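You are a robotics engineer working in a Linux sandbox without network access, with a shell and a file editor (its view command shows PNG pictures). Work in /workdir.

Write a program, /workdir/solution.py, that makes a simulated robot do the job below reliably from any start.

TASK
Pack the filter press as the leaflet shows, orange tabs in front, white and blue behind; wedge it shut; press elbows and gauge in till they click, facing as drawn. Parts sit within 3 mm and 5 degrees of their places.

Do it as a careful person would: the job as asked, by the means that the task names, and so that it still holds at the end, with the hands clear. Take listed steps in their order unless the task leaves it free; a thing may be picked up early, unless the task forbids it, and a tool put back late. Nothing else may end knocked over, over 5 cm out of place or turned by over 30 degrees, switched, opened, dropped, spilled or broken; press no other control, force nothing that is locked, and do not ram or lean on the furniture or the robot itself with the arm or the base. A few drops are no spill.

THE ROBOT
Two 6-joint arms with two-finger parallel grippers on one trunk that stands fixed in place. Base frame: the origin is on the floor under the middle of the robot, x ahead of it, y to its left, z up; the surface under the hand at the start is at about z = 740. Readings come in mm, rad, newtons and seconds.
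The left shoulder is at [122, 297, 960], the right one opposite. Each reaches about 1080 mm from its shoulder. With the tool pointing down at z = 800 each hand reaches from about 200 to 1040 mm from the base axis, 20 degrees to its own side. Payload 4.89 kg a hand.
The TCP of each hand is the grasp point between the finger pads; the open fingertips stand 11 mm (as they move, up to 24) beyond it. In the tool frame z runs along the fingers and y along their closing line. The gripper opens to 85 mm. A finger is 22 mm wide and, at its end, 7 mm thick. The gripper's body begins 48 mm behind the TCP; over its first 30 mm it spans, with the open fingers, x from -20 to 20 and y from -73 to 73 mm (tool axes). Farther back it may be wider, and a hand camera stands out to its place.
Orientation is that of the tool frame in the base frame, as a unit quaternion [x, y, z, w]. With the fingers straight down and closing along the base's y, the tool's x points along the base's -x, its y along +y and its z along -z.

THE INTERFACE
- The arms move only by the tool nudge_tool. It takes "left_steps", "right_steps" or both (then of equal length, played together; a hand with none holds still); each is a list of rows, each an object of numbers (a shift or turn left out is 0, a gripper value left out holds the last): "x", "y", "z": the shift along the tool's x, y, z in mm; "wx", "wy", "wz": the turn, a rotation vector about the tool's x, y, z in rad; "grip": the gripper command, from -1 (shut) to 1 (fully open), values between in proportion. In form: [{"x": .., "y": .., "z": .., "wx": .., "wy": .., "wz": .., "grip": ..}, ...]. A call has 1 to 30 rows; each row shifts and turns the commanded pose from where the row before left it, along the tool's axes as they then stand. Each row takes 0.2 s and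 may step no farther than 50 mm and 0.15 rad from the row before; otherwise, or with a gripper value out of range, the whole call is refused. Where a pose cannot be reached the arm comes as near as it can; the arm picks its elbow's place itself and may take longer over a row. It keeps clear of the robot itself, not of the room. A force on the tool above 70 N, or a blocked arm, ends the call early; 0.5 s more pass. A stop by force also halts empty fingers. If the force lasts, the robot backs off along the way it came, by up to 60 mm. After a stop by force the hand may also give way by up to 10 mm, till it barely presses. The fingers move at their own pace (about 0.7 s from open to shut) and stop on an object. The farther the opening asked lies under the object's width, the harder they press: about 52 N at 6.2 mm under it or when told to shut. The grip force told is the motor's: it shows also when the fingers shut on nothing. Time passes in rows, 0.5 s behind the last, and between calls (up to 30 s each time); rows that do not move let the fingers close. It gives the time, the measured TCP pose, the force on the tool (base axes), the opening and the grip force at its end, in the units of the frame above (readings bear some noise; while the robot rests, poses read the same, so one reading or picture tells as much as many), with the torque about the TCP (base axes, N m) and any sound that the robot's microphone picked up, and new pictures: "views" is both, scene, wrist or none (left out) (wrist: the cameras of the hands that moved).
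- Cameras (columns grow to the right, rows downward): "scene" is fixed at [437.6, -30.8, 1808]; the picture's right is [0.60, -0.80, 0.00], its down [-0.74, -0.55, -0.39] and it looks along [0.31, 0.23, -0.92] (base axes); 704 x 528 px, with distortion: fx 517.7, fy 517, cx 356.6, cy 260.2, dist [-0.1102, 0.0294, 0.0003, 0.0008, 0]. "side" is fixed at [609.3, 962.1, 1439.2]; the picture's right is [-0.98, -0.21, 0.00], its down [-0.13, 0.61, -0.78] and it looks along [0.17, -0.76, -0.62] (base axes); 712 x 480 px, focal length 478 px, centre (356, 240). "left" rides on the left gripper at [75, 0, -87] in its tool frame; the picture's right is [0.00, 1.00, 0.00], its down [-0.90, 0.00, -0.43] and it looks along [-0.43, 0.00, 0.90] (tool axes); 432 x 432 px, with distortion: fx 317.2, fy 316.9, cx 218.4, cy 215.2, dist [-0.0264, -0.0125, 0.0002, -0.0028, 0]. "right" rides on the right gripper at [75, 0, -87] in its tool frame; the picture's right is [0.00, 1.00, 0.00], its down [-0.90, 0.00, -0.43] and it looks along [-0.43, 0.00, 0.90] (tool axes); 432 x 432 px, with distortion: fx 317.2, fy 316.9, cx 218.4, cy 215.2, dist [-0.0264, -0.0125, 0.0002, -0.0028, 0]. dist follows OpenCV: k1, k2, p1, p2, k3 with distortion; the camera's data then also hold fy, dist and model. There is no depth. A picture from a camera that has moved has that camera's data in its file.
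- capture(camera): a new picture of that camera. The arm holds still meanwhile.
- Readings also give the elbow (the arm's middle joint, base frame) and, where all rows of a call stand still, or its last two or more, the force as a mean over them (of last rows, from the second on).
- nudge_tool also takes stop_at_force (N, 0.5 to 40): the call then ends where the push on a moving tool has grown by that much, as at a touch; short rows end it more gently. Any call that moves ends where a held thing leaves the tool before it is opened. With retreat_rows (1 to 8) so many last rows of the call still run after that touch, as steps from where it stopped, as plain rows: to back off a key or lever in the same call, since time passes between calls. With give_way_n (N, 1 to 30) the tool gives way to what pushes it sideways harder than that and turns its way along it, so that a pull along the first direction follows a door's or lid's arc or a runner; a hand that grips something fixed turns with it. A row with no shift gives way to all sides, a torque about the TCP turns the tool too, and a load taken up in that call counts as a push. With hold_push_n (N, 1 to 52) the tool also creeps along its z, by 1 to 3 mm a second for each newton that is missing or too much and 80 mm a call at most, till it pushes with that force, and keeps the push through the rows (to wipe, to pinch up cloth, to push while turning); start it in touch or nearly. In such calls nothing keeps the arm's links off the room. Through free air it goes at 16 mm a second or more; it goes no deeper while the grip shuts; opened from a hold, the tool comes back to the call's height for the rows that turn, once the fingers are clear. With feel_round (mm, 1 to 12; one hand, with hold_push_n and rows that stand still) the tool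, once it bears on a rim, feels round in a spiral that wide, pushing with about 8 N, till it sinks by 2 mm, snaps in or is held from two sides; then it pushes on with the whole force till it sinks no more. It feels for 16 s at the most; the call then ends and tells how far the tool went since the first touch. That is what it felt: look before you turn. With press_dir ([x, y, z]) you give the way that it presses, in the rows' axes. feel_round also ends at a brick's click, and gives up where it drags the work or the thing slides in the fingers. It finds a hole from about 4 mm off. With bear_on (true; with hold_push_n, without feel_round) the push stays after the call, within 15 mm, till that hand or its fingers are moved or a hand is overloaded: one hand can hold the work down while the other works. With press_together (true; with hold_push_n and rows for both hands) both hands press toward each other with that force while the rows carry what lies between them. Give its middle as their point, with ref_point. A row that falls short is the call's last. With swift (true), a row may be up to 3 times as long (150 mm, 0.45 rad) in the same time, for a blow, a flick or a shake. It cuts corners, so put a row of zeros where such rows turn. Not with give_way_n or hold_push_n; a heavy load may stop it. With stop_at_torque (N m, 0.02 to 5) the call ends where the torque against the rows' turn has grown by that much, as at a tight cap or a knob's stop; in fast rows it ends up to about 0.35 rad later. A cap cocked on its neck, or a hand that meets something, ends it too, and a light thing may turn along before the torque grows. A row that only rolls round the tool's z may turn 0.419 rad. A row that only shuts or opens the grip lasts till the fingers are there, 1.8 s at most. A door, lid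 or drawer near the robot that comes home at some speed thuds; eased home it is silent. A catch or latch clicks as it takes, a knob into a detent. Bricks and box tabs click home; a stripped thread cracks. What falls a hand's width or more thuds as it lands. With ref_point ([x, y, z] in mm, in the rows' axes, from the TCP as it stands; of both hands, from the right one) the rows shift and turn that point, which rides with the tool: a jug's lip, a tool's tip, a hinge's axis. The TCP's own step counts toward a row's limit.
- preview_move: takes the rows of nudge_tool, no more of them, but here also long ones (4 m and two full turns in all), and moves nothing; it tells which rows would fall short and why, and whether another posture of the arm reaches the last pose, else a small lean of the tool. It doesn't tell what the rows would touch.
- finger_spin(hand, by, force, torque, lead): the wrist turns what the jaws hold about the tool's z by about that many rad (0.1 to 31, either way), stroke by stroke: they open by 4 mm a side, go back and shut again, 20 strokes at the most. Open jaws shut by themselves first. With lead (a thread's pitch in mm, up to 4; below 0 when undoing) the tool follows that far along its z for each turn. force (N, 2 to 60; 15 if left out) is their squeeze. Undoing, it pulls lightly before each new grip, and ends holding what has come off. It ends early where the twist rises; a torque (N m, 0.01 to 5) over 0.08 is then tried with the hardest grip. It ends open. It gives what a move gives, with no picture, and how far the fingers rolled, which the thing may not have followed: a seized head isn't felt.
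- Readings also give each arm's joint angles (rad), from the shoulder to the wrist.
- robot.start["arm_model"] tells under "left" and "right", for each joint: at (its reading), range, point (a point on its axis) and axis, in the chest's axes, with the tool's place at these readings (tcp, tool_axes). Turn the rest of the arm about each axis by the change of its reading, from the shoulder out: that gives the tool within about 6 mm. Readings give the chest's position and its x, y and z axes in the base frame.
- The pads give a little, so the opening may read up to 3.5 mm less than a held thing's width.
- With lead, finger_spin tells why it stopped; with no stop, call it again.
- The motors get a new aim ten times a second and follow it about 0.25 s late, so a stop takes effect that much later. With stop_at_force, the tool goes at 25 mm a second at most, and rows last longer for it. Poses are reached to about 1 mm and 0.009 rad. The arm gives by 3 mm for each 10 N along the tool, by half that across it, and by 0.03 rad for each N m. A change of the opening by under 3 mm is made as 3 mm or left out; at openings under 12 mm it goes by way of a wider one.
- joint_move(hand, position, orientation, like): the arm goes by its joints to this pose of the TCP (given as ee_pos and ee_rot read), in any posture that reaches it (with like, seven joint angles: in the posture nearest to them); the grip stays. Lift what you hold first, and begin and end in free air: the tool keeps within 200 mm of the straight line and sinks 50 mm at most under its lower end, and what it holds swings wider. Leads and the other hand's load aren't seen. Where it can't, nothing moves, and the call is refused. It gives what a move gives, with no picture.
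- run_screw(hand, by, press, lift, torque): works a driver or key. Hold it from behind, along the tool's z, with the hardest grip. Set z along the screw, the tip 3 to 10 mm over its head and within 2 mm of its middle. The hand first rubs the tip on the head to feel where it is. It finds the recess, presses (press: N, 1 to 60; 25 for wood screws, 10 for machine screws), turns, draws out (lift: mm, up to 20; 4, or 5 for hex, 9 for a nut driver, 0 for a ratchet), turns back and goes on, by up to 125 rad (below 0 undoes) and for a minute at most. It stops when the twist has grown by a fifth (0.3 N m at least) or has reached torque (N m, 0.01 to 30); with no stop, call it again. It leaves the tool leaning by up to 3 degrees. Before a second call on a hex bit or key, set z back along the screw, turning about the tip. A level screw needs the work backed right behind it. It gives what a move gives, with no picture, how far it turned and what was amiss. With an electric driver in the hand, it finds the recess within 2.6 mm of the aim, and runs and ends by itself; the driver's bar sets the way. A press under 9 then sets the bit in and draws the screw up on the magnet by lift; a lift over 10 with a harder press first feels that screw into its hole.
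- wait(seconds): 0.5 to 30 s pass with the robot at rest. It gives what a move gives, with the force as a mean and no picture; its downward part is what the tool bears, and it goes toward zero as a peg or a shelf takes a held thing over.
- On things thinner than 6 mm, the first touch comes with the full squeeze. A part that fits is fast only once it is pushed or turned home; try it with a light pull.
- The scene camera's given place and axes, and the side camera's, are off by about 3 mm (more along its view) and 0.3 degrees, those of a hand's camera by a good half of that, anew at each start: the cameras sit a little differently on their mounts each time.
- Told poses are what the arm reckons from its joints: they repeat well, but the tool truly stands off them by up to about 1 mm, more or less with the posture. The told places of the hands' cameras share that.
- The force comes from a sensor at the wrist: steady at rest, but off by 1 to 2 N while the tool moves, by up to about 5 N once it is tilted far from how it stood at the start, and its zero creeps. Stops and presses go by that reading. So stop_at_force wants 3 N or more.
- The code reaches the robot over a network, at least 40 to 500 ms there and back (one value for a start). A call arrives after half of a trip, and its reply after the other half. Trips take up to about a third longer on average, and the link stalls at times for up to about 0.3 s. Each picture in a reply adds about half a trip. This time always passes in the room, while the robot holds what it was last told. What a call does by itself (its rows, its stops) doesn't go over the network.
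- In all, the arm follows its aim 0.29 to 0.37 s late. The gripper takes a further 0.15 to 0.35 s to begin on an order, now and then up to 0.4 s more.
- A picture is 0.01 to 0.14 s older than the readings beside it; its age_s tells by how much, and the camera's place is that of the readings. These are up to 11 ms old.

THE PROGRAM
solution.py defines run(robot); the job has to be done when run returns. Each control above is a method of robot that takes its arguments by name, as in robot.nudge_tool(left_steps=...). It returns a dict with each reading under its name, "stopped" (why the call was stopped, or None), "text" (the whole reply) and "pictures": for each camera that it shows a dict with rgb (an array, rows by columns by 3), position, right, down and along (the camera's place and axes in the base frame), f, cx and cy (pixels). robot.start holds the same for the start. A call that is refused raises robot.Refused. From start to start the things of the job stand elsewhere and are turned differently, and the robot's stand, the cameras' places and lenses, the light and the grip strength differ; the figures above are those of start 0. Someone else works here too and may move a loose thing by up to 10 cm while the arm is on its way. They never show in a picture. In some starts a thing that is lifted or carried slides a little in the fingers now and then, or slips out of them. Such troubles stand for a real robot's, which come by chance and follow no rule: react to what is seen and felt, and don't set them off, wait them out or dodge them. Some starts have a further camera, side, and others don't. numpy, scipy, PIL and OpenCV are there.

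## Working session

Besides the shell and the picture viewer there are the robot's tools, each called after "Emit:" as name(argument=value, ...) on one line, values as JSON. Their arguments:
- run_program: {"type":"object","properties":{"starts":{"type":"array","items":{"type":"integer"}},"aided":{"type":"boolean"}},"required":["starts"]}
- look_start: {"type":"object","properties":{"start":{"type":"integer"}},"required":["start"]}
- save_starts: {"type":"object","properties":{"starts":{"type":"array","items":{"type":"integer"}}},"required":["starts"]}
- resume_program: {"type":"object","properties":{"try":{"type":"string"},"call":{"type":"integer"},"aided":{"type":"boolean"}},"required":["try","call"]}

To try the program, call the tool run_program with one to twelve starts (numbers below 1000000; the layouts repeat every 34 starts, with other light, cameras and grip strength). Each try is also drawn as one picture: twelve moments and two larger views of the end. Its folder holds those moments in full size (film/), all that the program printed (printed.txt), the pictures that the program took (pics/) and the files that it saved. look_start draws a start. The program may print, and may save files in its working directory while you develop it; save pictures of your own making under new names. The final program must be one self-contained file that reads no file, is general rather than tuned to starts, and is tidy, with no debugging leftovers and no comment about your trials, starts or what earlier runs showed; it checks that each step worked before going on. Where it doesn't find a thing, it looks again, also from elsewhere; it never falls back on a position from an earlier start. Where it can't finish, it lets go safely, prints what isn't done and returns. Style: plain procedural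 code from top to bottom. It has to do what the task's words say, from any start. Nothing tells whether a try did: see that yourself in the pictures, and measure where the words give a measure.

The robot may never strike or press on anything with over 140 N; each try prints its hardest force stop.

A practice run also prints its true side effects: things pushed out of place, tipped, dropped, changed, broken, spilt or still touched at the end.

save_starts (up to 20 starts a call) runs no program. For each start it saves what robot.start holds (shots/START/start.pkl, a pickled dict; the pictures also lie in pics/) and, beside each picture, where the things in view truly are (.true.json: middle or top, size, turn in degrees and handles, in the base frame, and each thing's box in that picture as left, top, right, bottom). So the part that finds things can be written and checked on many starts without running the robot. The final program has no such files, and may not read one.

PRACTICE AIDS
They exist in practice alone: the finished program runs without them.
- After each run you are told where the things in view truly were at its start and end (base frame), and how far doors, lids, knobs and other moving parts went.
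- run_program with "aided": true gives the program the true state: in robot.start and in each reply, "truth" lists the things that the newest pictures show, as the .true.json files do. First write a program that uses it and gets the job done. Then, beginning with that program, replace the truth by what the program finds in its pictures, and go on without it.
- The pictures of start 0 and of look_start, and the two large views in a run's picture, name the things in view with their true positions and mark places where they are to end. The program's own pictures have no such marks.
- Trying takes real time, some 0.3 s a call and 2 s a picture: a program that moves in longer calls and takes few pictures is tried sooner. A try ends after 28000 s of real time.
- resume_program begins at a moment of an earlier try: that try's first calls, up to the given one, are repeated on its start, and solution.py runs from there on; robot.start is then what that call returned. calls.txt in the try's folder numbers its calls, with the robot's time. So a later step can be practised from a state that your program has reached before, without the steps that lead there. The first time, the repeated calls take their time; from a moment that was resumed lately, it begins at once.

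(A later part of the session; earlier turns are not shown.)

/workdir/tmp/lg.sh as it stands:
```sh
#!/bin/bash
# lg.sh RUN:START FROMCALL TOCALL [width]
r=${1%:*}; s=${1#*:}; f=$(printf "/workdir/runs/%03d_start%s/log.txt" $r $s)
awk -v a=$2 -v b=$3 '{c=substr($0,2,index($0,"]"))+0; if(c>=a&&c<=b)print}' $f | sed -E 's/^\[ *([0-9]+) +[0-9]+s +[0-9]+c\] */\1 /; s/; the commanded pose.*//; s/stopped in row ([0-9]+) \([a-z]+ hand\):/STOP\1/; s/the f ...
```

Emit:
run_program(starts=[13,18,2,7,8,9,10,11,12,14], aided=true)

```text
start 13: the program ran to its end; ended at 1039 s after 356 calls; force stops 0; side effects: none; picture: runs/014_start13/film.png
truly, at the start (base frame, mm): filter press stand middle [733.0, 29.0, 793.0], turned 127.0 degrees; white filter plate middle [625.0, -329.0, 812.0], turned -118.0 degrees; orange cake frame middle [699.0, 246.0, 812.0], turned -86.0 degrees; blue wash plate middle [607.0, -362.0, 812.0], turned -118.0 degrees; orange cake frame middle [697.0, 284.0, 812.0], turned -86.0 degrees; white filter plate middle [643.0, -295.0, 812.0], turned 62.0 degrees; orange cake frame middle [694.0, 322.0, 812.0], turned 94.0 degrees; blue wash plate middle [660.0, -262.0, 812.0], turned -118.0 degrees; orange cake frame middle [691.0, 360.0, 812.0], turned -86.0 degrees; white filter plate middle [696.0, -195.0, 812.0], turned -118.0 degrees; orange cake frame middle [688.0, 398.0, 812.0], turned -86.0 degrees; blue wash plate middle [678.0, -228.0, 812.0], turned -118.0 degrees; press follower middle [685.0, 435.0, 812.0], turned -86.0 degrees; closing wedge middle [589.0, -396.0, 812.0], turned -118.0 degrees; red feed elbow middle [781.0, 288.0, 747.0], turned 127.0 degrees; blue filtrate elbow middle [523.0, 292.0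, 747.0], turned -8.0 degrees
truly, at the end (base frame, mm): filter press stand middle [733.0, 29.0, 793.0], turned 127.0 degrees; white filter plate middle [747.0, 12.0, 812.0], turned 127.0 degrees; orange cake frame middle [704.0, 67.0, 812.0], turned 127.0 degrees; blue wash plate middle [695.0, 78.0, 812.0], turned 127.0 degrees; orange cake frame middle [720.0, 44.0, 812.0], turned 127.0 degrees; white filter plate middle [712.0, 56.0, 812.0], turned 127.0 degrees; orange cake frame middle [738.0, 22.0, 812.0], turned 127.0 degrees; blue wash plate middle [730.0, 34.0, 812.0], turned 127.0 degrees; orange cake frame middle [755.0, 0.0, 812.0], turned 127.0 degrees; white filter plate middle [781.0, -33.0, 812.0], turned 127.0 degrees; orange cake frame middle [772.0, -22.0, 812.0], turned 127.0 degrees; blue wash plate middle [763.0, -11.0, 812.0], turned 127.0 degrees; press follower middle [685.0, 90.0, 812.0], turned 127.0 degrees; closing wedge middle [673.0, 108.0, 812.0], turned 127.0 degrees; red feed elbow middle [844.0, -73.0, 820.0], turned 127.0 degrees; blue filtrate elbow middle [802.0, -104.0, 820.0], turned 127.0 degrees
The press is packed, wedged and fitted.
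w0.2/1.0 o0.3/0.7 b0.2/0.2 o0.4/0.3 w0.5/0.2 o0.3/0.2 b0.4/0.1 o1.0/0.3 w0.5/0.2 o0.4/0.4 b1.1/0.6 f1.2/0.4 w0.6/1.1 r0.1/0.9 b0.4/0.6 g1.2/0.3

start 18: the program ran to its end; ended at 1196 s after 417 calls; force stops 0; side effects: none; picture: runs/014_start18/film.png
truly, at the start (base frame, mm): filter press stand middle [716.0, 93.0, 793.0], turned -161.0 degrees; white filter plate middle [722.0, -231.0, 812.0], turned -81.0 degrees; orange cake frame middle [784.0, 249.0, 812.0], turned -89.0 degrees; blue wash plate middle [727.0, -268.0, 812.0], turned -81.0 degrees; orange cake frame middle [784.0, 287.0, 812.0], turned -89.0 degrees; white filter plate middle [716.0, -193.0, 812.0], turned 99.0 degrees; orange cake frame middle [783.0, 325.0, 812.0], turned 91.0 degrees; blue wash plate middle [711.0, -156.0, 812.0], turned -81.0 degrees; orange cake frame middle [782.0, 363.0, 812.0], turned -89.0 degrees; white filter plate middle [699.0, -80.0, 812.0], turned -81.0 degrees; orange cake frame middle [781.0, 401.0, 812.0], turned -89.0 degrees; blue wash plate middle [705.0, -118.0, 812.0], turned -81.0 degrees; press follower middle [780.0, 439.0, 812.0], turned -89.0 degrees; closing wedge middle [733.0, -306.0, 812.0], turned -81.0 degrees; red feed elbow middle [897.0, 475.0, 747.0], turned 11.0 degrees; blue filtrate elbow middle [607.0, 502.0, 747.0], turned -135.0 degrees
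truly, at the end (base frame, mm): filter press stand middle [716.0, 93.0, 793.0], turned -161.0 degrees; white filter plate middle [684.0, 81.0, 812.0], turned -161.0 degrees; orange cake frame middle [671.0, 76.0, 812.0], turned -161.0 degrees; blue wash plate middle [764.0, 109.0, 812.0], turned -161.0 degrees; orange cake frame middle [724.0, 95.0, 812.0], turned -161.0 degrees; white filter plate middle [737.0, 100.0, 812.0], turned -161.0 degrees; orange cake frame middle [697.0, 87.0, 812.0], turned -161.0 degrees; blue wash plate middle [658.0, 71.0, 812.0], turned -161.0 degrees; orange cake frame middle [750.0, 104.0, 812.0], turned -161.0 degrees; white filter plate middle [790.0, 118.0, 812.0], turned -161.0 degrees; orange cake frame middle [776.0, 114.0, 812.0], turned -161.0 degrees; blue wash plate middle [711.0, 90.0, 812.0], turned -161.0 degrees; press follower middle [642.0, 66.0, 812.0], turned -161.0 degrees; closing wedge middle [623.0, 59.0, 812.0], turned -161.0 degrees; red feed elbow middle [847.0, 167.0, 820.0], turned -159.0 degrees; blue filtrate elbow middle [864.0, 117.0, 820.0], turned -161.0 degrees
The press is packed, wedged and fitted.
w0.7/0.7 o0.3/0.6 b0.7/0.2 o0.8/0.4 w0.7/0.1 o0.3/0.4 b0.3/0.3 o0.7/0.3 w0.3/0.2 o0.6/0.4 b0.5/0.5 f1.1/0.8 w1.1/0.2 r0.3/0.9 b0.8/0.5 g1.0/0.3

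start 2: the program ran to its end; ended at 863 s after 338 calls; force stops 0; side effects: none; picture: runs/014_start2/film.png
truly, at the start (base frame, mm): filter press stand middle [762.0, 50.0, 793.0], turned -87.0 degrees; white filter plate middle [793.0, -314.0, 812.0], turned -111.0 degrees; orange cake frame middle [826.0, 272.0, 812.0], turned -70.0 degrees; blue wash plate middle [779.0, -349.0, 812.0], turned -111.0 degrees; orange cake frame middle [813.0, 307.0, 812.0], turned -70.0 degrees; white filter plate middle [807.0, -279.0, 812.0], turned 69.0 degrees; orange cake frame middle [799.0, 343.0, 812.0], turned 110.0 degrees; blue wash plate middle [821.0, -243.0, 812.0], turned -111.0 degrees; orange cake frame middle [786.0, 379.0, 812.0], turned -70.0 degrees; white filter plate middle [848.0, -172.0, 812.0], turned -111.0 degrees; orange cake frame middle [773.0, 414.0, 812.0], turned -70.0 degrees; blue wash plate middle [835.0, -208.0, 812.0], turned -111.0 degrees; press follower middle [760.0, 450.0, 812.0], turned -70.0 degrees; closing wedge middle [766.0, -385.0, 812.0], turned -111.0 degrees; red feed elbow middle [571.0, 380.0, 747.0], turned -64.0 degrees; blue filtrate elbow middle [778.0, 576.0, 747.0], turned -72.0 degrees
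truly, at the end (base frame, mm): filter press stand middle [762.0, 50.0, 793.0], turned -87.0 degrees; white filter plate middle [759.0, 128.0, 812.0], turned -87.0 degrees; orange cake frame middle [758.0, 114.0, 812.0], turned -87.0 degrees; blue wash plate middle [766.0, -11.0, 812.0], turned -87.0 degrees; orange cake frame middle [761.0, 86.0, 812.0], turned -87.0 degrees; white filter plate middle [764.0, 16.0, 812.0], turned -87.0 degrees; orange cake frame middle [765.0, 3.0, 812.0], turned -87.0 degrees; blue wash plate middle [762.0, 44.0, 812.0], turned -87.0 degrees; orange cake frame middle [762.0, 58.0, 812.0], turned -87.0 degrees; white filter plate middle [762.0, 72.0, 812.0], turned -87.0 degrees; orange cake frame middle [763.0, 30.0, 812.0], turned -87.0 degrees; blue wash plate middle [761.0, 100.0, 812.0], turned -87.0 degrees; press follower middle [767.0, -27.0, 812.0], turned -87.0 degrees; closing wedge middle [769.0, -49.0, 812.0], turned -87.0 degrees; red feed elbow middle [729.0, 196.0, 820.0], turned -86.0 degrees; blue filtrate elbow middle [780.0, 199.0, 820.0], turned -86.0 degrees
The press is packed, wedged and fitted.
w0.8/0.4 o1.0/0.4 b1.0/0.5 o0.5/0.3 w0.4/0.3 o0.4/0.5 b1.1/0.4 o0.8/0.2 w0.8/0.2 o0.1/0.1 b0.9/0.5 f0.8/0.4 w1.0/0.1 r0.3/0.5 b0.4/2.0 g0.9/0.5

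start 7: the program ran to its end; ended at 858 s after 332 calls; force stops 0; side effects: none; picture: runs/014_start7/film.png
truly, at the start (base frame, mm): filter press stand middle [806.0, 93.0, 793.0], turned -88.0 degrees; white filter plate middle [669.0, -287.0, 812.0], turned -113.0 degrees; orange cake frame middle [741.0, 299.0, 812.0], turned -92.0 degrees; blue wash plate middle [655.0, -322.0, 812.0], turned -113.0 degrees; orange cake frame middle [742.0, 337.0, 812.0], turned -92.0 degrees; white filter plate middle [684.0, -252.0, 812.0], turned 67.0 degrees; orange cake frame middle [743.0, 375.0, 812.0], turned 88.0 degrees; blue wash plate middle [699.0, -217.0, 812.0], turned -113.0 degrees; orange cake frame middle [744.0, 413.0, 812.0], turned -92.0 degrees; white filter plate middle [728.0, -146.0, 812.0], turned -113.0 degrees; orange cake frame middle [745.0, 451.0, 812.0], turned -92.0 degrees; blue wash plate middle [713.0, -181.0, 812.0], turned -113.0 degrees; press follower middle [746.0, 489.0, 812.0], turned -92.0 degrees; closing wedge middle [640.0, -357.0, 812.0], turned -113.0 degrees; red feed elbow middle [650.0, 544.0, 747.0], turned -75.0 degrees; blue filtrate elbow middle [580.0, 372.0, 747.0], turned -4.0 degrees
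truly, at the end (base frame, mm): filter press stand middle [806.0, 93.0, 793.0], turned -88.0 degrees; white filter plate middle [809.0, 59.0, 812.0], turned -88.0 degrees; orange cake frame middle [805.0, 129.0, 812.0], turned -88.0 degrees; blue wash plate middle [806.0, 87.0, 812.0], turned -88.0 degrees; orange cake frame middle [807.0, 101.0, 812.0], turned -88.0 degrees; white filter plate middle [803.0, 171.0, 812.0], turned -88.0 degrees; orange cake frame middle [803.0, 157.0, 812.0], turned -88.0 degrees; blue wash plate middle [805.0, 143.0, 812.0], turned -88.0 degrees; orange cake frame middle [807.0, 73.0, 812.0], turned -88.0 degrees; white filter plate middle [806.0, 115.0, 812.0], turned -88.0 degrees; orange cake frame middle [808.0, 45.0, 812.0], turned -88.0 degrees; blue wash plate middle [809.0, 31.0, 812.0], turned -88.0 degrees; press follower middle [810.0, 15.0, 812.0], turned -88.0 degrees; closing wedge middle [810.0, -7.0, 812.0], turned -88.0 degrees; red feed elbow middle [774.0, 239.0, 820.0], turned -88.0 degrees; blue filtrate elbow middle [826.0, 241.0, 820.0], turned -88.0 degrees
The press is packed, wedged and fitted.
w0.5/0.4 o0.6/0.4 b0.5/0.5 o0.3/0.2 w0.8/0.2 o0.6/0.4 b0.9/1.8 o0.2/0.3 w1.0/0.5 o0.1/0.1 b0.3/0.1 f0.9/0.8 w0.9/0.1 r0.3/0.3 b0.1/0.9 g0.7/0.4

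start 8: the program ran to its end; ended at 911 s after 349 calls; force stops 0; side effects: none; picture: runs/014_start8/film.png
truly, at the start (base frame, mm): filter press stand middle [693.0, 42.0, 793.0], turned 161.0 degrees; white filter plate middle [776.0, -322.0, 812.0], turned -90.0 degrees; orange cake frame middle [721.0, 211.0, 812.0], turned -83.0 degrees; blue wash plate middle [776.0, -360.0, 812.0], turned -90.0 degrees; orange cake frame middle [717.0, 248.0, 812.0], turned -83.0 degrees; white filter plate middle [776.0, -284.0, 812.0], turned 90.0 degrees; orange cake frame middle [713.0, 286.0, 812.0], turned 97.0 degrees; blue wash plate middle [777.0, -246.0, 812.0], turned -90.0 degrees; orange cake frame middle [708.0, 324.0, 812.0], turned -83.0 degrees; white filter plate middle [777.0, -170.0, 812.0], turned -90.0 degrees; orange cake frame middle [704.0, 362.0, 812.0], turned -83.0 degrees; blue wash plate middle [777.0, -208.0, 812.0], turned -90.0 degrees; press follower middle [699.0, 399.0, 812.0], turned -83.0 degrees; closing wedge middle [776.0, -398.0, 812.0], turned -90.0 degrees; red feed elbow middle [519.0, 312.0, 747.0], turned -23.0 degrees; blue filtrate elbow middle [782.0, 542.0, 747.0], turned -47.0 degrees
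truly, at the end (base frame, mm): filter press stand middle [693.0, 42.0, 793.0], turned 161.0 degrees; white filter plate middle [661.0, 54.0, 812.0], turned 161.0 degrees; orange cake frame middle [647.0, 58.0, 812.0], turned 161.0 degrees; blue wash plate middle [634.0, 62.0, 812.0], turned 161.0 degrees; orange cake frame middle [674.0, 48.0, 812.0], turned 161.0 degrees; white filter plate middle [714.0, 35.0, 812.0], turned 161.0 degrees; orange cake frame middle [754.0, 22.0, 812.0], turned 161.0 degrees; blue wash plate middle [687.0, 44.0, 812.0], turned 161.0 degrees; orange cake frame middle [700.0, 40.0, 812.0], turned 161.0 degrees; white filter plate middle [766.0, 17.0, 812.0], turned 161.0 degrees; orange cake frame middle [727.0, 31.0, 812.0], turned 161.0 degrees; blue wash plate middle [740.0, 25.0, 812.0], turned 161.0 degrees; press follower middle [618.0, 66.0, 812.0], turned 161.0 degrees; closing wedge middle [599.0, 73.0, 812.0], turned 162.0 degrees; red feed elbow middle [841.0, 19.0, 820.0], turned 160.0 degrees; blue filtrate elbow middle [824.0, -29.0, 820.0], turned 161.0 degrees
The press is packed, wedged and fitted.
w0.8/0.8 o0.3/0.9 b1.1/0.4 o0.7/1.9 w0.2/0.4 o0.6/0.6 b0.3/0.6 o0.7/0.2 w0.2/1.1 o0.3/0.6 b0.8/1.5 f2.0/1.2 w0.4/0.4 r0.5/1.6 b0.6/0.9 g1.9/0.1

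start 9: the program ran to its end; ended at 742 s after 293 calls; force stops 0; side effects: none; picture: runs/014_start9/film.png
truly, at the start (base frame, mm): filter press stand middle [750.0, 92.0, 793.0], turned -85.0 degrees; white filter plate middle [798.0, -309.0, 812.0], turned -80.0 degrees; orange cake frame middle [747.0, 302.0, 812.0], turned -84.0 degrees; blue wash plate middle [804.0, -347.0, 812.0], turned -80.0 degrees; orange cake frame middle [744.0, 339.0, 812.0], turned -84.0 degrees; white filter plate middle [791.0, -272.0, 812.0], turned 100.0 degrees; orange cake frame middle [740.0, 377.0, 812.0], turned 96.0 degrees; blue wash plate middle [785.0, -234.0, 812.0], turned -80.0 degrees; orange cake frame middle [736.0, 415.0, 812.0], turned -84.0 degrees; white filter plate middle [772.0, -160.0, 812.0], turned -80.0 degrees; orange cake frame middle [732.0, 453.0, 812.0], turned -84.0 degrees; blue wash plate middle [778.0, -197.0, 812.0], turned -80.0 degrees; press follower middle [728.0, 491.0, 812.0], turned -84.0 degrees; closing wedge middle [810.0, -384.0, 812.0], turned -80.0 degrees; red feed elbow middle [851.0, 282.0, 747.0], turned 75.0 degrees; blue filtrate elbow middle [596.0, 90.0, 747.0], turned 69.0 degrees
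truly, at the end (base frame, mm): filter press stand middle [750.0, 92.0, 793.0], turned -85.0 degrees; white filter plate middle [798.0, -309.0, 812.0], turned -80.0 degrees; orange cake frame middle [747.0, 302.0, 812.0], turned -84.0 degrees; blue wash plate middle [804.0, -347.0, 812.0], turned -80.0 degrees; orange cake frame middle [744.0, 339.0, 812.0], turned -84.0 degrees; white filter plate middle [791.0, -272.0, 812.0], turned 100.0 degrees; orange cake frame middle [740.0, 377.0, 812.0], turned 96.0 degrees; blue wash plate middle [785.0, -234.0, 812.0], turned -80.0 degrees; orange cake frame middle [736.0, 415.0, 812.0], turned -84.0 degrees; white filter plate middle [772.0, -160.0, 812.0], turned -80.0 degrees; orange cake frame middle [732.0, 453.0, 812.0], turned -84.0 degrees; blue wash plate middle [778.0, -197.0, 812.0], turned -80.0 degrees; press follower middle [728.0, 491.0, 812.0], turned -84.0 degrees; closing wedge middle [810.0, -384.0, 812.0], turned -80.0 degrees; red feed elbow middle [851.0, 282.0, 747.0], turned 75.0 degrees; blue filtrate elbow middle [596.0, 90.0, 747.0], turned 69.0 degrees
Trying again: the white plate is not made out where it was.
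Trying again: the white plate is not where it was.
Trying again: the white plate cannot be picked up.
Trying again: the white plate cannot be picked up.
Trying again: the white plate cannot be picked up.
Trying again: the white plate cannot be picked up.
Trying again: the white plate cannot be picked up.
Trying again: the white plate cannot be picked up.
Trying again: the white plate cannot be picked up.
Trying again: the white plate cannot be picked up.
Trying again: the white plate cannot be picked up.
Trying again: the white plate cannot be picked up.
Trying again: the white plate cannot be picked up.
Trying again: the white plate cannot be picked up.
Trying again: the white plate cannot be picked up.
Trying again: the white plate cannot be picked up.
Trying again: the white plate cannot be picked up.
Trying again: the white plate cannot be picked up.
Trying again: the white plate cannot be picked up.
Trying again: the white plate cannot be picked up.
Trying again: the white plate cannot be picked up.
Trying again: the white plate cannot be picked up.
Trying again: the white plate cannot be picked up.
Trying again: the white plate cannot be picked up.
Giving up: the white plate does not get to its place.
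Not in place: white plate (part 1), orange frame (part 2), blue plate (part 3), orange frame (part 4), white plate (part 5), orange frame (part 6), blue plate (part 7), orange frame (part 8), white plate (part 9), orange frame (part 10), blue plate (part 11), follower (part 12), wedge (part 13), red elbow (part 14), blue elbow (part 15), gauge (part 16).
w460.2/166.2

start 10: the program ran to its end; ended at 982 s after 341 calls; force stops 0; side effects: none; picture: runs/014_start10/film.png
truly, at the start (base frame, mm): filter press stand middle [770.0, -19.0, 793.0], turned -91.0 degrees; white filter plate middle [722.0, -395.0, 812.0], turned -91.0 degrees; orange cake frame middle [800.0, 200.0, 812.0], turned -89.0 degrees; blue wash plate middle [721.0, -433.0, 812.0], turned -91.0 degrees; orange cake frame middle [800.0, 238.0, 812.0], turned -89.0 degrees; white filter plate middle [722.0, -357.0, 812.0], turned 89.0 degrees; orange cake frame middle [799.0, 276.0, 812.0], turned 91.0 degrees; blue wash plate middle [723.0, -319.0, 812.0], turned -91.0 degrees; orange cake frame middle [799.0, 314.0, 812.0], turned -89.0 degrees; white filter plate middle [724.0, -243.0, 812.0], turned -91.0 degrees; orange cake frame middle [798.0, 352.0, 812.0], turned -89.0 degrees; blue wash plate middle [724.0, -281.0, 812.0], turned -91.0 degrees; press follower middle [798.0, 390.0, 812.0], turned -89.0 degrees; closing wedge middle [720.0, -471.0, 812.0], turned -91.0 degrees; red feed elbow middle [672.0, 446.0, 747.0], turned -31.0 degrees; blue filtrate elbow middle [930.0, 28.0, 747.0], turned -122.0 degrees
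truly, at the end (base frame, mm): filter press stand middle [770.0, -19.0, 793.0], turned -91.0 degrees; white filter plate middle [771.0, -53.0, 812.0], turned -91.0 degrees; orange cake frame middle [773.0, 45.0, 812.0], turned -91.0 degrees; blue wash plate middle [772.0, 31.0, 812.0], turned -91.0 degrees; orange cake frame middle [772.0, 17.0, 812.0], turned -91.0 degrees; white filter plate middle [773.0, 59.0, 812.0], turned -91.0 degrees; orange cake frame middle [770.0, -39.0, 812.0], turned -91.0 degrees; blue wash plate middle [770.0, -81.0, 812.0], turned -91.0 degrees; orange cake frame middle [772.0, -11.0, 812.0], turned -91.0 degrees; white filter plate middle [771.0, 3.0, 812.0], turned -91.0 degrees; orange cake frame middle [770.0, -67.0, 812.0], turned -91.0 degrees; blue wash plate middle [771.0, -25.0, 812.0], turned -91.0 degrees; press follower middle [768.0, -97.0, 812.0], turned -91.0 degrees; closing wedge middle [769.0, -119.0, 812.0], turned -91.0 degrees; red feed elbow middle [748.0, 129.0, 820.0], turned -92.0 degrees; blue filtrate elbow middle [799.0, 128.0, 820.0], turned -90.0 degrees
The press is packed, wedged and fitted.
w0.4/0.3 o0.5/0.4 b0.5/0.3 o0.6/0.5 w0.6/0.4 o0.4/0.7 b0.3/0.7 o1.0/0.3 w0.2/0.7 o0.1/0.5 b0.2/0.3 f1.8/0.6 w1.1/0.3 r1.1/1.4 b0.4/0.2 g1.1/0.6

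start 11: the program ran to its end; ended at 878 s after 340 calls; force stops 0; side effects: none; picture: runs/014_start11/film.png
truly, at the start (base frame, mm): filter press stand middle [789.0, -115.0, 793.0], turned -156.0 degrees; white filter plate middle [850.0, -475.0, 812.0], turned -79.0 degrees; orange cake frame middle [784.0, 181.0, 812.0], turned -97.0 degrees; blue wash plate middle [857.0, -512.0, 812.0], turned -79.0 degrees; orange cake frame middle [789.0, 219.0, 812.0], turned -97.0 degrees; white filter plate middle [843.0, -438.0, 812.0], turned 101.0 degrees; orange cake frame middle [793.0, 257.0, 812.0], turned 83.0 degrees; blue wash plate middle [836.0, -400.0, 812.0], turned -79.0 degrees; orange cake frame middle [797.0, 295.0, 812.0], turned -97.0 degrees; white filter plate middle [822.0, -325.0, 812.0], turned -79.0 degrees; orange cake frame middle [802.0, 332.0, 812.0], turned -97.0 degrees; blue wash plate middle [829.0, -363.0, 812.0], turned -79.0 degrees; press follower middle [806.0, 370.0, 812.0], turned -97.0 degrees; closing wedge middle [864.0, -550.0, 812.0], turned -79.0 degrees; red feed elbow middle [891.0, 61.0, 747.0], turned -147.0 degrees; blue filtrate elbow middle [656.0, 357.0, 747.0], turned 39.0 degrees
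truly, at the end (base frame, mm): filter press stand middle [789.0, -115.0, 793.0], turned -156.0 degrees; white filter plate middle [759.0, -129.0, 812.0], turned -156.0 degrees; orange cake frame middle [848.0, -88.0, 812.0], turned -156.0 degrees; blue wash plate middle [733.0, -141.0, 812.0], turned -156.0 degrees; orange cake frame middle [823.0, -101.0, 812.0], turned -156.0 degrees; white filter plate middle [860.0, -82.0, 812.0], turned -156.0 degrees; orange cake frame middle [746.0, -135.0, 812.0], turned -156.0 degrees; blue wash plate middle [784.0, -116.0, 812.0], turned -156.0 degrees; orange cake frame middle [772.0, -124.0, 812.0], turned -156.0 degrees; white filter plate middle [810.0, -106.0, 812.0], turned -156.0 degrees; orange cake frame middle [797.0, -112.0, 812.0], turned -156.0 degrees; blue wash plate middle [835.0, -93.0, 812.0], turned -156.0 degrees; press follower middle [718.0, -148.0, 812.0], turned -156.0 degrees; closing wedge middle [699.0, -155.0, 812.0], turned -156.0 degrees; red feed elbow middle [914.0, -31.0, 820.0], turned -157.0 degrees; blue filtrate elbow middle [935.0, -78.0, 820.0], turned -156.0 degrees
The press is packed, wedged and fitted.
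w1.1/0.2 o0.9/0.0 b1.1/0.2 o0.7/0.4 w0.5/0.1 o0.5/0.3 b2.0/1.0 o0.3/0.2 w0.5/0.7 o0.2/0.6 b0.1/0.6 f1.5/0.4 w1.2/0.2 r0.3/0.7 b0.4/0.3 g0.5/0.3

start 12: the program ran to its end; ended at 955 s after 344 calls; force stops 0; side effects: none; picture: runs/014_start12/film.png
truly, at the start (base frame, mm): filter press stand middle [691.0, -14.0, 793.0], turned -84.0 degrees; white filter plate middle [623.0, -400.0, 812.0], turned -107.0 degrees; orange cake frame middle [653.0, 224.0, 812.0], turned -89.0 degrees; blue wash plate middle [612.0, -436.0, 812.0], turned -107.0 degrees; orange cake frame middle [653.0, 262.0, 812.0], turned -89.0 degrees; white filter plate middle [635.0, -364.0, 812.0], turned 73.0 degrees; orange cake frame middle [652.0, 300.0, 812.0], turned 91.0 degrees; blue wash plate middle [646.0, -328.0, 812.0], turned -107.0 degrees; orange cake frame middle [651.0, 338.0, 812.0], turned -89.0 degrees; white filter plate middle [669.0, -255.0, 812.0], turned -107.0 degrees; orange cake frame middle [650.0, 376.0, 812.0], turned -89.0 degrees; blue wash plate middle [658.0, -291.0, 812.0], turned -107.0 degrees; press follower middle [650.0, 414.0, 812.0], turned -89.0 degrees; closing wedge middle [601.0, -473.0, 812.0], turned -107.0 degrees; red feed elbow middle [878.0, 203.0, 747.0], turned 152.0 degrees; blue filtrate elbow middle [516.0, -80.0, 747.0], turned 6.0 degrees
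truly, at the end (base frame, mm): filter press stand middle [691.0, -14.0, 793.0], turned -84.0 degrees; white filter plate middle [690.0, 8.0, 812.0], turned -84.0 degrees; orange cake frame middle [684.0, 50.0, 812.0], turned -84.0 degrees; blue wash plate middle [699.0, -76.0, 812.0], turned -84.0 degrees; orange cake frame middle [687.0, 22.0, 812.0], turned -84.0 degrees; white filter plate middle [695.0, -48.0, 812.0], turned -84.0 degrees; orange cake frame middle [690.0, -6.0, 812.0], turned -84.0 degrees; blue wash plate middle [693.0, -20.0, 812.0], turned -84.0 degrees; orange cake frame middle [694.0, -34.0, 812.0], turned -84.0 degrees; white filter plate middle [683.0, 64.0, 812.0], turned -84.0 degrees; orange cake frame middle [696.0, -62.0, 812.0], turned -84.0 degrees; blue wash plate middle [686.0, 36.0, 812.0], turned -84.0 degrees; press follower middle [699.0, -92.0, 812.0], turned -84.0 degrees; closing wedge middle [702.0, -113.0, 812.0], turned -84.0 degrees; red feed elbow middle [650.0, 130.0, 820.0], turned -85.0 degrees; blue filtrate elbow middle [701.0, 136.0, 820.0], turned -84.0 degrees
Trying again: the left hand met something on its way to the gauge.
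The press is packed, wedged and fitted.
w0.2/0.3 o0.1/0.2 b0.3/0.4 o0.3/0.5 w1.4/0.4 o0.3/0.2 b1.0/1.0 o0.6/0.2 w0.2/0.3 o0.4/0.6 b0.9/0.7 f1.3/0.7 w0.5/0.4 r0.5/0.4 b0.7/0.2 g1.3/0.7

start 14: the program ran to its end; ended at 985 s after 343 calls; force stops 0; side effects: none; picture: runs/014_start14/film.png
truly, at the start (base frame, mm): filter press stand middle [758.0, -113.0, 793.0], turned 17.0 degrees; white filter plate middle [785.0, -440.0, 812.0], turned -91.0 degrees; orange cake frame middle [750.0, 192.0, 812.0], turned -116.0 degrees; blue wash plate middle [784.0, -478.0, 812.0], turned -91.0 degrees; orange cake frame middle [766.0, 226.0, 812.0], turned -116.0 degrees; white filter plate middle [785.0, -402.0, 812.0], turned 89.0 degrees; orange cake frame middle [783.0, 261.0, 812.0], turned 64.0 degrees; blue wash plate middle [786.0, -364.0, 812.0], turned -91.0 degrees; orange cake frame middle [799.0, 295.0, 812.0], turned -116.0 degrees; white filter plate middle [787.0, -288.0, 812.0], turned -91.0 degrees; orange cake frame middle [816.0, 329.0, 812.0], turned -116.0 degrees; blue wash plate middle [786.0, -326.0, 812.0], turned -91.0 degrees; press follower middle [832.0, 363.0, 812.0], turned -116.0 degrees; closing wedge middle [784.0, -516.0, 812.0], turned -91.0 degrees; red feed elbow middle [629.0, 53.0, 747.0], turned -78.0 degrees; blue filtrate elbow middle [737.0, 37.0, 747.0], turned 5.0 degrees
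truly, at the end (base frame, mm): filter press stand middle [758.0, -113.0, 793.0], turned 17.0 degrees; white filter plate middle [684.0, -136.0, 812.0], turned 17.0 degrees; orange cake frame middle [777.0, -108.0, 812.0], turned 17.0 degrees; blue wash plate middle [710.0, -128.0, 812.0], turned 17.0 degrees; orange cake frame middle [724.0, -124.0, 812.0], turned 17.0 degrees; white filter plate middle [790.0, -103.0, 812.0], turned 17.0 degrees; orange cake frame middle [697.0, -132.0, 812.0], turned 17.0 degrees; blue wash plate middle [764.0, -112.0, 812.0], turned 17.0 degrees; orange cake frame middle [751.0, -116.0, 812.0], turned 17.0 degrees; white filter plate middle [737.0, -120.0, 812.0], turned 17.0 degrees; orange cake frame middle [804.0, -99.0, 812.0], turned 17.0 degrees; blue wash plate middle [818.0, -96.0, 812.0], turned 17.0 degrees; press follower middle [833.0, -92.0, 812.0], turned 17.0 degrees; closing wedge middle [852.0, -85.0, 812.0], turned 17.0 degrees; red feed elbow middle [624.0, -181.0, 820.0], turned 17.0 degrees; blue filtrate elbow middle [609.0, -131.0, 820.0], turned 17.0 degrees
The press is packed, wedged and fitted.
w0.5/0.6 o0.8/0.3 b0.4/0.4 o0.3/0.1 w0.2/0.5 o0.2/0.1 b1.1/0.3 o1.4/0.2 w1.5/0.2 o1.1/0.4 b0.9/0.5 f1.3/0.4 w0.5/0.2 r1.1/0.6 b0.4/0.4 g0.9/0.7
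```

```bash
cd /workdir && grep -n "unpack\|agreement\|inspect \|!!" runs/014_start9/log.txt | cut -c1-170 | head -30; tmp/lg.sh 14:9 36 62 200 | head -60
```

```text
13:[  3     8s    5c]  inspect stand
20:[  7    22s    5c]   #9 agreement stand [v5,v7] 0.71 [750.0, 91.2, 738.9] yaw -85.0 z [0.0, -0.0, 1.0]
22:[  7    22s    5c]  inspect leaflet
24:[  7    22s    5c]  inspect full frame rack
31:[ 11    28s    6c]   #10 agreement full frame rack [v9,v11] 0.7 [737.5, 395.1, 739.9] yaw 95.7 z [0.0, 0.0, 1.0]
54:[ 11    28s    7c]   #33 unpack_rack frame rack [v9,v11] None moved [0.0, 0.0, 0.0] [0.0, 0.0, 0.0] -> [737.5, 395.1, 740.0] yaw 95.7 z [0.0, 0.0, 1.0]
56:[ 11    28s    7c]  inspect full plate rack
63:[ 15    38s    8c]   #34 agreement full plate rack [v13,v15] 0.74 [790.7, -272.5, 737.2] yaw 99.6 z [-0.0, 0.0, 1.0]
90:[ 15    38s    9c]   #61 unpack_rack plate rack [v13,v15] None moved [0.0, 0.0, 0.0] [-0.0, 0.0, -0.0] -> [790.8, -272.8, 740.0] yaw 99.6 z [-0.0, 0.0, 1.0]
92:[ 15    38s    9c]  inspect bar
96:[ 17    44s    9c]   #62 agreement bar [v17] 0.92 [639.0, 348.3, 739.9] yaw 90.0 z [-0.0, -0.0, 1.0]
98:[ 17    44s    9c]  inspect red elbow
106:[ 21    53s   10c]   #64 agreement red elbow [v19,v21] 0.88 [845.0, 293.6, 748.2] yaw 75.0 z [0.97, -0.26, 0.0]
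108:[ 21    53s   10c]  inspect blue elbow
116:[ 25    61s   11c]   #66 agreement blue elbow [v23,v25] 0.87 [590.4, 102.2, 748.4] yaw 69.1 z [0.93, -0.36, 0.01]
118:[ 25    61s   11c]  inspect gauge
126:[ 29    72s   11c]   #68 agreement gauge [v27,v29] 0.78 [788.8, 594.2, 748.3] yaw 76.1 z [0.97, -0.24, 0.01]
137:[ 32    82s   13c]   !! the white plate is not made out where it was
160:[ 44   115s   16c]   !! the white plate is not where it was
624:[292   738s  131c]  !! the white plate does not get to its place
37 > right 19  [279.0, -680.6, 1109.7] F [-0.3, 0.0, 0.3] w 31.2
38 > left 18  [745.9, -228.8, 992.1] F [-0.9, 0.5, 0.6] w 85.3
40 > left 16  [698.4, 343.9, 902.2] F [0.3, -0.1, -0.8] w 85.3
41 pick_to_seat [white plate] [744.3, 168.2, 740.0] yaw -84.9 z [-0.0, -0.0, 1.0]
41 = [right,white plate,grasp(w18 o31 c0.3)]
41 take right white plate grasp(w18 o31 c0.3)
42 > left 16  [278.2, 679.6, 1109.3] F [-0.2, 0.2, 0.0] w 85.3
43 > right 19  [765.6, -246.2, 920.5] F [-0.9, -1.9, -0.8] w 31.2
44 #71 track white plate [v44] 0.0 moved [0.0, 0.0, 0.0] [-0.0, 0.0, 0.0]
44 #72 track white plate [v44] 0.0 moved [0.0, 0.0, 0.0] [-0.0, -0.0, -0.0]
44 !! the white plate is not where it was
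44 find_part white plate
44 locate white plate [790.6, -273.3, 790.0] 110
45 > right 19  [278.9, -681.1, 1108.3] F [-0.1, -0.6, 0.3] w 31.2
46 > left 30  [731.9, -195.1, 1021.4] F [-0.7, 0.8, 0.2] w 85.3
47 > left 3  [745.2, -224.3, 1020.4] F [-0.9, 0.7, 0.8] w 85.3
49 > left 30  [681.2, -180.0, 981.1] F [-0.8, 0.9, 1.3] w 85.3
50 #73 rummage white plate [v48,v50] 0.4 
51 > left 14  [808.3, -256.4, 1067.9] F [-1.3, 1.9, 1.2] w 85.3
53 > left 30  [812.1, -256.6, 1070.8] F [-1.2, 1.8, 1.0] w 85.3
55 > right 30  [777.0, -403.3, 1120.0] F [-0.5, -0.9, 0.2] w 85.3
56 > right 7  [860.7, -355.8, 1120.3] F [-0.4, -1.0, 1.2] w 85.3
57 #74 track white plate [v52,v54,v57] 0.1 moved [-0.1, 0.3, 0.3] [0.6, 2.4, 1.0]
57 #75 rummage white plate [v52,v54,v57] 0.21 moved [-94.3, -36.5, 86.3] [-55.5, 103.7, 118.2]
57 = False
58 > left 28  [276.6, 678.8, 1109.9] F [-0.4, 0.1, 0.3] w 85.3
59 > right 18  [278.4, -679.9, 1110.3] F [0.7, -0.7, -0.2] w 85.3
60 locate white plate [1190.0, -450.0, 740.0] 85.44
61 > right 23  [1068.1, -444.7, 900.7] F [0.8, -1.4, 1.5] w 85.3
```

```bash
cd /workdir && c=$(grep "met something" runs/014_start12/log.txt | head -1 | cut -c2-4); tmp/lg.sh 14:12 $((c-5)) $((c+7)) 200
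```

```text
300 > right 28  [279.1, -681.0, 1109.9] F [0.4, 0.7, 0.0] w 24.6
301 > left 20  [488.7, 352.5, 828.5] F [0.3, -0.2, 0.9] w 56.6
302 #194 track gauge [v302] 0.78 moved [-0.2, -0.0, -1.2] [-0.0, -0.2, 0.0]
302 close_on left gauge grasp(w43.4 o56.4 c1.0)
303 > left 2  [488.8, 350.3, 814.2] F [0.2, -0.4, 0.5] w 56.6
304 > left 10 {saf: 7} [489.4, 349.7, 775.5] F [0.6, 0.1, 0.4] w 56.6 STOP10 force
305 > left 4  [489.1, 350.9, 828.4] F [0.3, -1.0, -0.3] w 56.6
305 !! the left hand met something on its way to the gauge
305 !! the left hand met something on its way to the gauge
305 pick_to_seat [gauge] [681.6, 82.7, 845.9] yaw -83.8 z [0.0, -0.0, 1.0]
305 = [left,gauge,grasp(w43.4 o56.4 c1.0)]
305 take left gauge grasp(w43.4 o56.4 c1.0)
306 > left 22  [489.2, 351.0, 828.2] F [-0.1, -0.6, 0.6] w 56.6
307 #197 track gauge [v307] 0.76 moved [0.9, 0.0, 1.0] [0.2, 0.7, -0.2]
307 close_on left gauge grasp(w43.4 o56.4 c1.0)
308 > left 2  [487.8, 351.5, 814.2] F [1.0, -0.1, 0.6] w 56.6
309 > left 11 {saf: 7} [488.8, 351.0, 764.3] F [0.5, -0.7, 1.1] w 56.6
310 > left 1  [488.9, 351.0, 764.6] F [0.9, -1.2, 3.7] w 43.7
311 > left 9 {saf: 15} [488.7, 351.2, 809.1] F [0.6, -0.2, -0.7] w 43.7
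312 #198 track gauge [v312] 0.73 moved [-0.0, -1.0, -0.7] [-0.5, -0.6, -0.1]
312 regrasp left gauge
312 hand_over left gauge gen
```

```bash
cd /workdir && sed -n '56,90p;127,140p' runs/014_start9/log.txt | cut -c18-190; python3 tmp/rv.py 14:9 34 69 v32 v44
```

```text
]  inspect full plate rack
]   look pts 294.1 [full plate rack]
]     > right 19  [802.7, -263.1, 985.6] F [0.4, 0.0, 0.3] w 85.3
]    photo right
]   look pts 294.1 [full plate rack] [v13]
]     > right 9  [647.0, -299.2, 920.4] F [0.6, -0.3, 3.4] w 85.3
]    photo right
]   #34 agreement full plate rack [v13,v15] 0.74 [790.7, -272.5, 737.2] yaw 99.6 z [-0.0, 0.0, 1.0]
]   #35 track wedge [v13,v15] 0.73 moved [0.6, 0.3, -0.1] [-0.1, 1.6, 0.0] -> [809.9, -386.6, 739.9] yaw 99.6 z [-0.01, 0.03, 1.0]
]   #36 track blue plate [v13,v15] 0.72 moved [0.3, 0.1, -0.0] [-0.0, 1.3, -0.2] -> [803.7, -349.1, 739.9] yaw 99.5 z [-0.0, 0.02, 1.0]
]   #37 track blue plate [v13,v15] 0.87 moved [-0.2, -0.3, -0.1] [0.1, -1.2, -0.2] -> [803.5, -349.1, 739.9] yaw -80.5 z [-0.01, 0.02, 1.0]
]   #38 track white plate [v13,v15] 0.83 moved [0.4, 0.1, -0.0] [-0.0, 0.5, -0.1] -> [797.1, -310.5, 739.9] yaw 99.6 z [-0.0, 0.01, 1.0]
]   #39 track white plate [v13,v15] 0.92 moved [-0.4, -0.7, -0.1] [0.1, -0.3, 0.0] -> [796.5, -310.4, 739.9] yaw -80.3 z [-0.0, 0.01, 1.0]
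]   #40 track white plate [v13,v15] 0.9 moved [0.2, 0.3, -0.1] [-0.0, -0.3, -0.1] -> [790.4, -272.3, 739.9] yaw 99.5 z [0.0, -0.01, 1.0]
]   #41 track white plate [v13,v15] 0.83 moved [-1.2, -0.2, -0.0] [0.0, 3.0, -0.1] -> [789.8, -267.9, 740.0] yaw -80.5 z [0.01, -0.05, 1.0]
]   #42 track blue plate [v13,v15] 0.74 moved [0.2, 0.0, -0.0] [-0.0, -1.3, -0.2] -> [784.1, -233.6, 739.9] yaw 99.5 z [0.0, -0.02, 1.0]
]   #43 track blue plate [v13,v15] 0.87 moved [-0.2, -0.1, -0.1] [0.1, 1.0, -0.0] -> [784.2, -233.9, 739.9] yaw -80.4 z [0.0, -0.02, 1.0]
]   #44 track blue plate [v13,v15] 0.53 moved [-2.5, 0.1, 0.1] [-0.1, 4.0, -0.3] -> [779.2, -205.3, 740.2] yaw 99.4 z [-0.01, 0.07, 1.0]
]   #45 track blue plate [v13,v15] 0.72 moved [0.1, -0.4, -0.2] [-0.1, 1.1, 0.0] -> [777.3, -196.6, 739.8] yaw -80.3 z [0.0, -0.02, 1.0]
]   #46 track white plate [v13,v15] 0.52 moved [-1.3, 0.1, -0.1] [-0.1, 0.1, -0.2] -> [771.9, -161.8, 739.9] yaw 99.4 z [-0.0, 0.0, 1.0]
]   #47 track white plate [v13,v15] 0.66 moved [1.2, -0.3, -0.2] [0.1, -0.0, -0.2] -> [771.8, -161.7, 739.8] yaw -80.6 z [-0.0, 0.0, 1.0]
]   #48 track wedge [v13,v15] 0.77 moved [-1.3, -0.1, -0.0] [-0.2, 3.0, 0.0] -> [811.1, -391.6, 740.1] yaw 99.6 z [-0.02, 0.08, 1.0]
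]   #49 track blue plate [v13,v15] 0.87 moved [0.0, -0.0, -0.1] [0.1, -0.1, -0.0] -> [803.6, -349.1, 739.8] yaw -80.6 z [-0.01, 0.02, 1.0]
]   #50 track blue plate [v13,v15] 0.72 moved [0.1, -0.1, -0.0] [-0.0, 0.2, 0.1] -> [803.7, -349.2, 739.9] yaw 99.6 z [-0.01, 0.02, 1.0]
]   #51 track white plate [v13,v15] 0.92 moved [-0.0, -0.1, -0.1] [0.0, -0.0, -0.0] -> [796.5, -310.4, 739.8] yaw -80.4 z [-0.0, 0.01, 1.0]
]   #52 track white plate [v13,v15] 0.83 moved [0.0, -0.4, -0.0] [-0.0, 0.1, -0.1] -> [797.0, -310.5, 739.9] yaw 99.6 z [-0.0, 0.01, 1.0]
]   #53 track white plate [v13,v15] 0.9 moved [0.0, 0.0, -0.1] [-0.0, -0.0, -0.0] -> [790.4, -272.3, 739.8] yaw 99.5 z [-0.0, -0.01, 1.0]
]   #54 track white plate [v13,v15] 0.84 moved [-1.0, 0.0, -0.0] [0.0, 2.8, 0.0] -> [789.8, -267.8, 740.0] yaw -80.4 z [0.01, -0.05, 1.0]
]   #55 track blue plate [v13,v15] 0.87 moved [-0.1, 0.0, -0.1] [0.1, 0.1, -0.0] -> [784.3, -233.7, 739.8] yaw -80.4 z [-0.0, -0.02, 1.0]
]   #56 track blue plate [v13,v15] 0.74 moved [-0.1, -0.1, -0.1] [-0.0, -0.4, -0.2] -> [784.2, -233.4, 739.8] yaw 99.5 z [0.0, -0.02, 1.0]
]   #57 track blue plate [v13,v15] 0.73 moved [-0.2, 0.3, -0.2] [0.1, 0.3, 0.0] -> [777.6, -196.0, 739.6] yaw -80.3 z [0.0, -0.02, 1.0]
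]   #58 track blue plate [v13,v15] 0.68 moved [0.4, -0.6, -0.0] [-0.0, -1.1, -0.0] -> [777.6, -194.7, 739.8] yaw 99.6 z [0.01, -0.04, 1.0]
]   #59 track white plate [v13,v15] 0.66 moved [-0.0, 0.0, -0.1] [0.1, -0.0, -0.1] -> [771.9, -161.7, 739.6] yaw -80.7 z [-0.0, 0.0, 1.0]
]   #60 track white plate [v13,v15] 0.51 moved [-0.1, -0.2, -0.0] [-0.1, 0.1, -0.1] -> [772.1, -161.9, 739.7] yaw 99.3 z [-0.0, 0.0, 1.0]
]   #61 unpack_rack plate rack [v13,v15] None moved [0.0, 0.0, 0.0] [-0.0, 0.0, -0.0] -> [790.8, -272.8, 740.0] yaw 99.6 z [-0.0, 0.0, 1.0]
]   = True
] install white plate [-78.0,0,0]
]  pick_to_seat [white plate,white plate,white plate] [743.1, 168.8, 739.9] yaw -85.0 z [0.0, -0.0, 1.0]
]   = [right,white plate,grasp(w18 o31 c0.3)]
]  take right white plate grasp(w18 o31 c0.3)
]    > left 15  [278.5, 680.2, 1109.6] F [-0.5, 0.3, -0.2] w 85.3
]    > right 20  [765.9, -245.7, 920.7] F [-0.6, -2.4, -1.5] w 31.2
]   photo right
]   #69 track white plate [v32] 0.0 moved [0.0, 0.0, 0.0] [0.0, 0.0, -0.0] -> [790.4, -272.3, 739.8] yaw 99.5 z [-0.0, -0.01, 1.0]
]   #70 track white plate [v32] 0.0 moved [0.0, 0.0, 0.0] [-0.0, -0.0, -0.0] -> [790.4, -272.3, 739.8] yaw -80.5 z [-0.0, -0.01, 1.0]
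]   !! the white plate is not made out where it was
]  take_stock
]   look pts 306.94 [stand]
]     > left 19  [690.0, 116.1, 1003.8] F [-1.0, 0.7, 0.7] w 85.3
```

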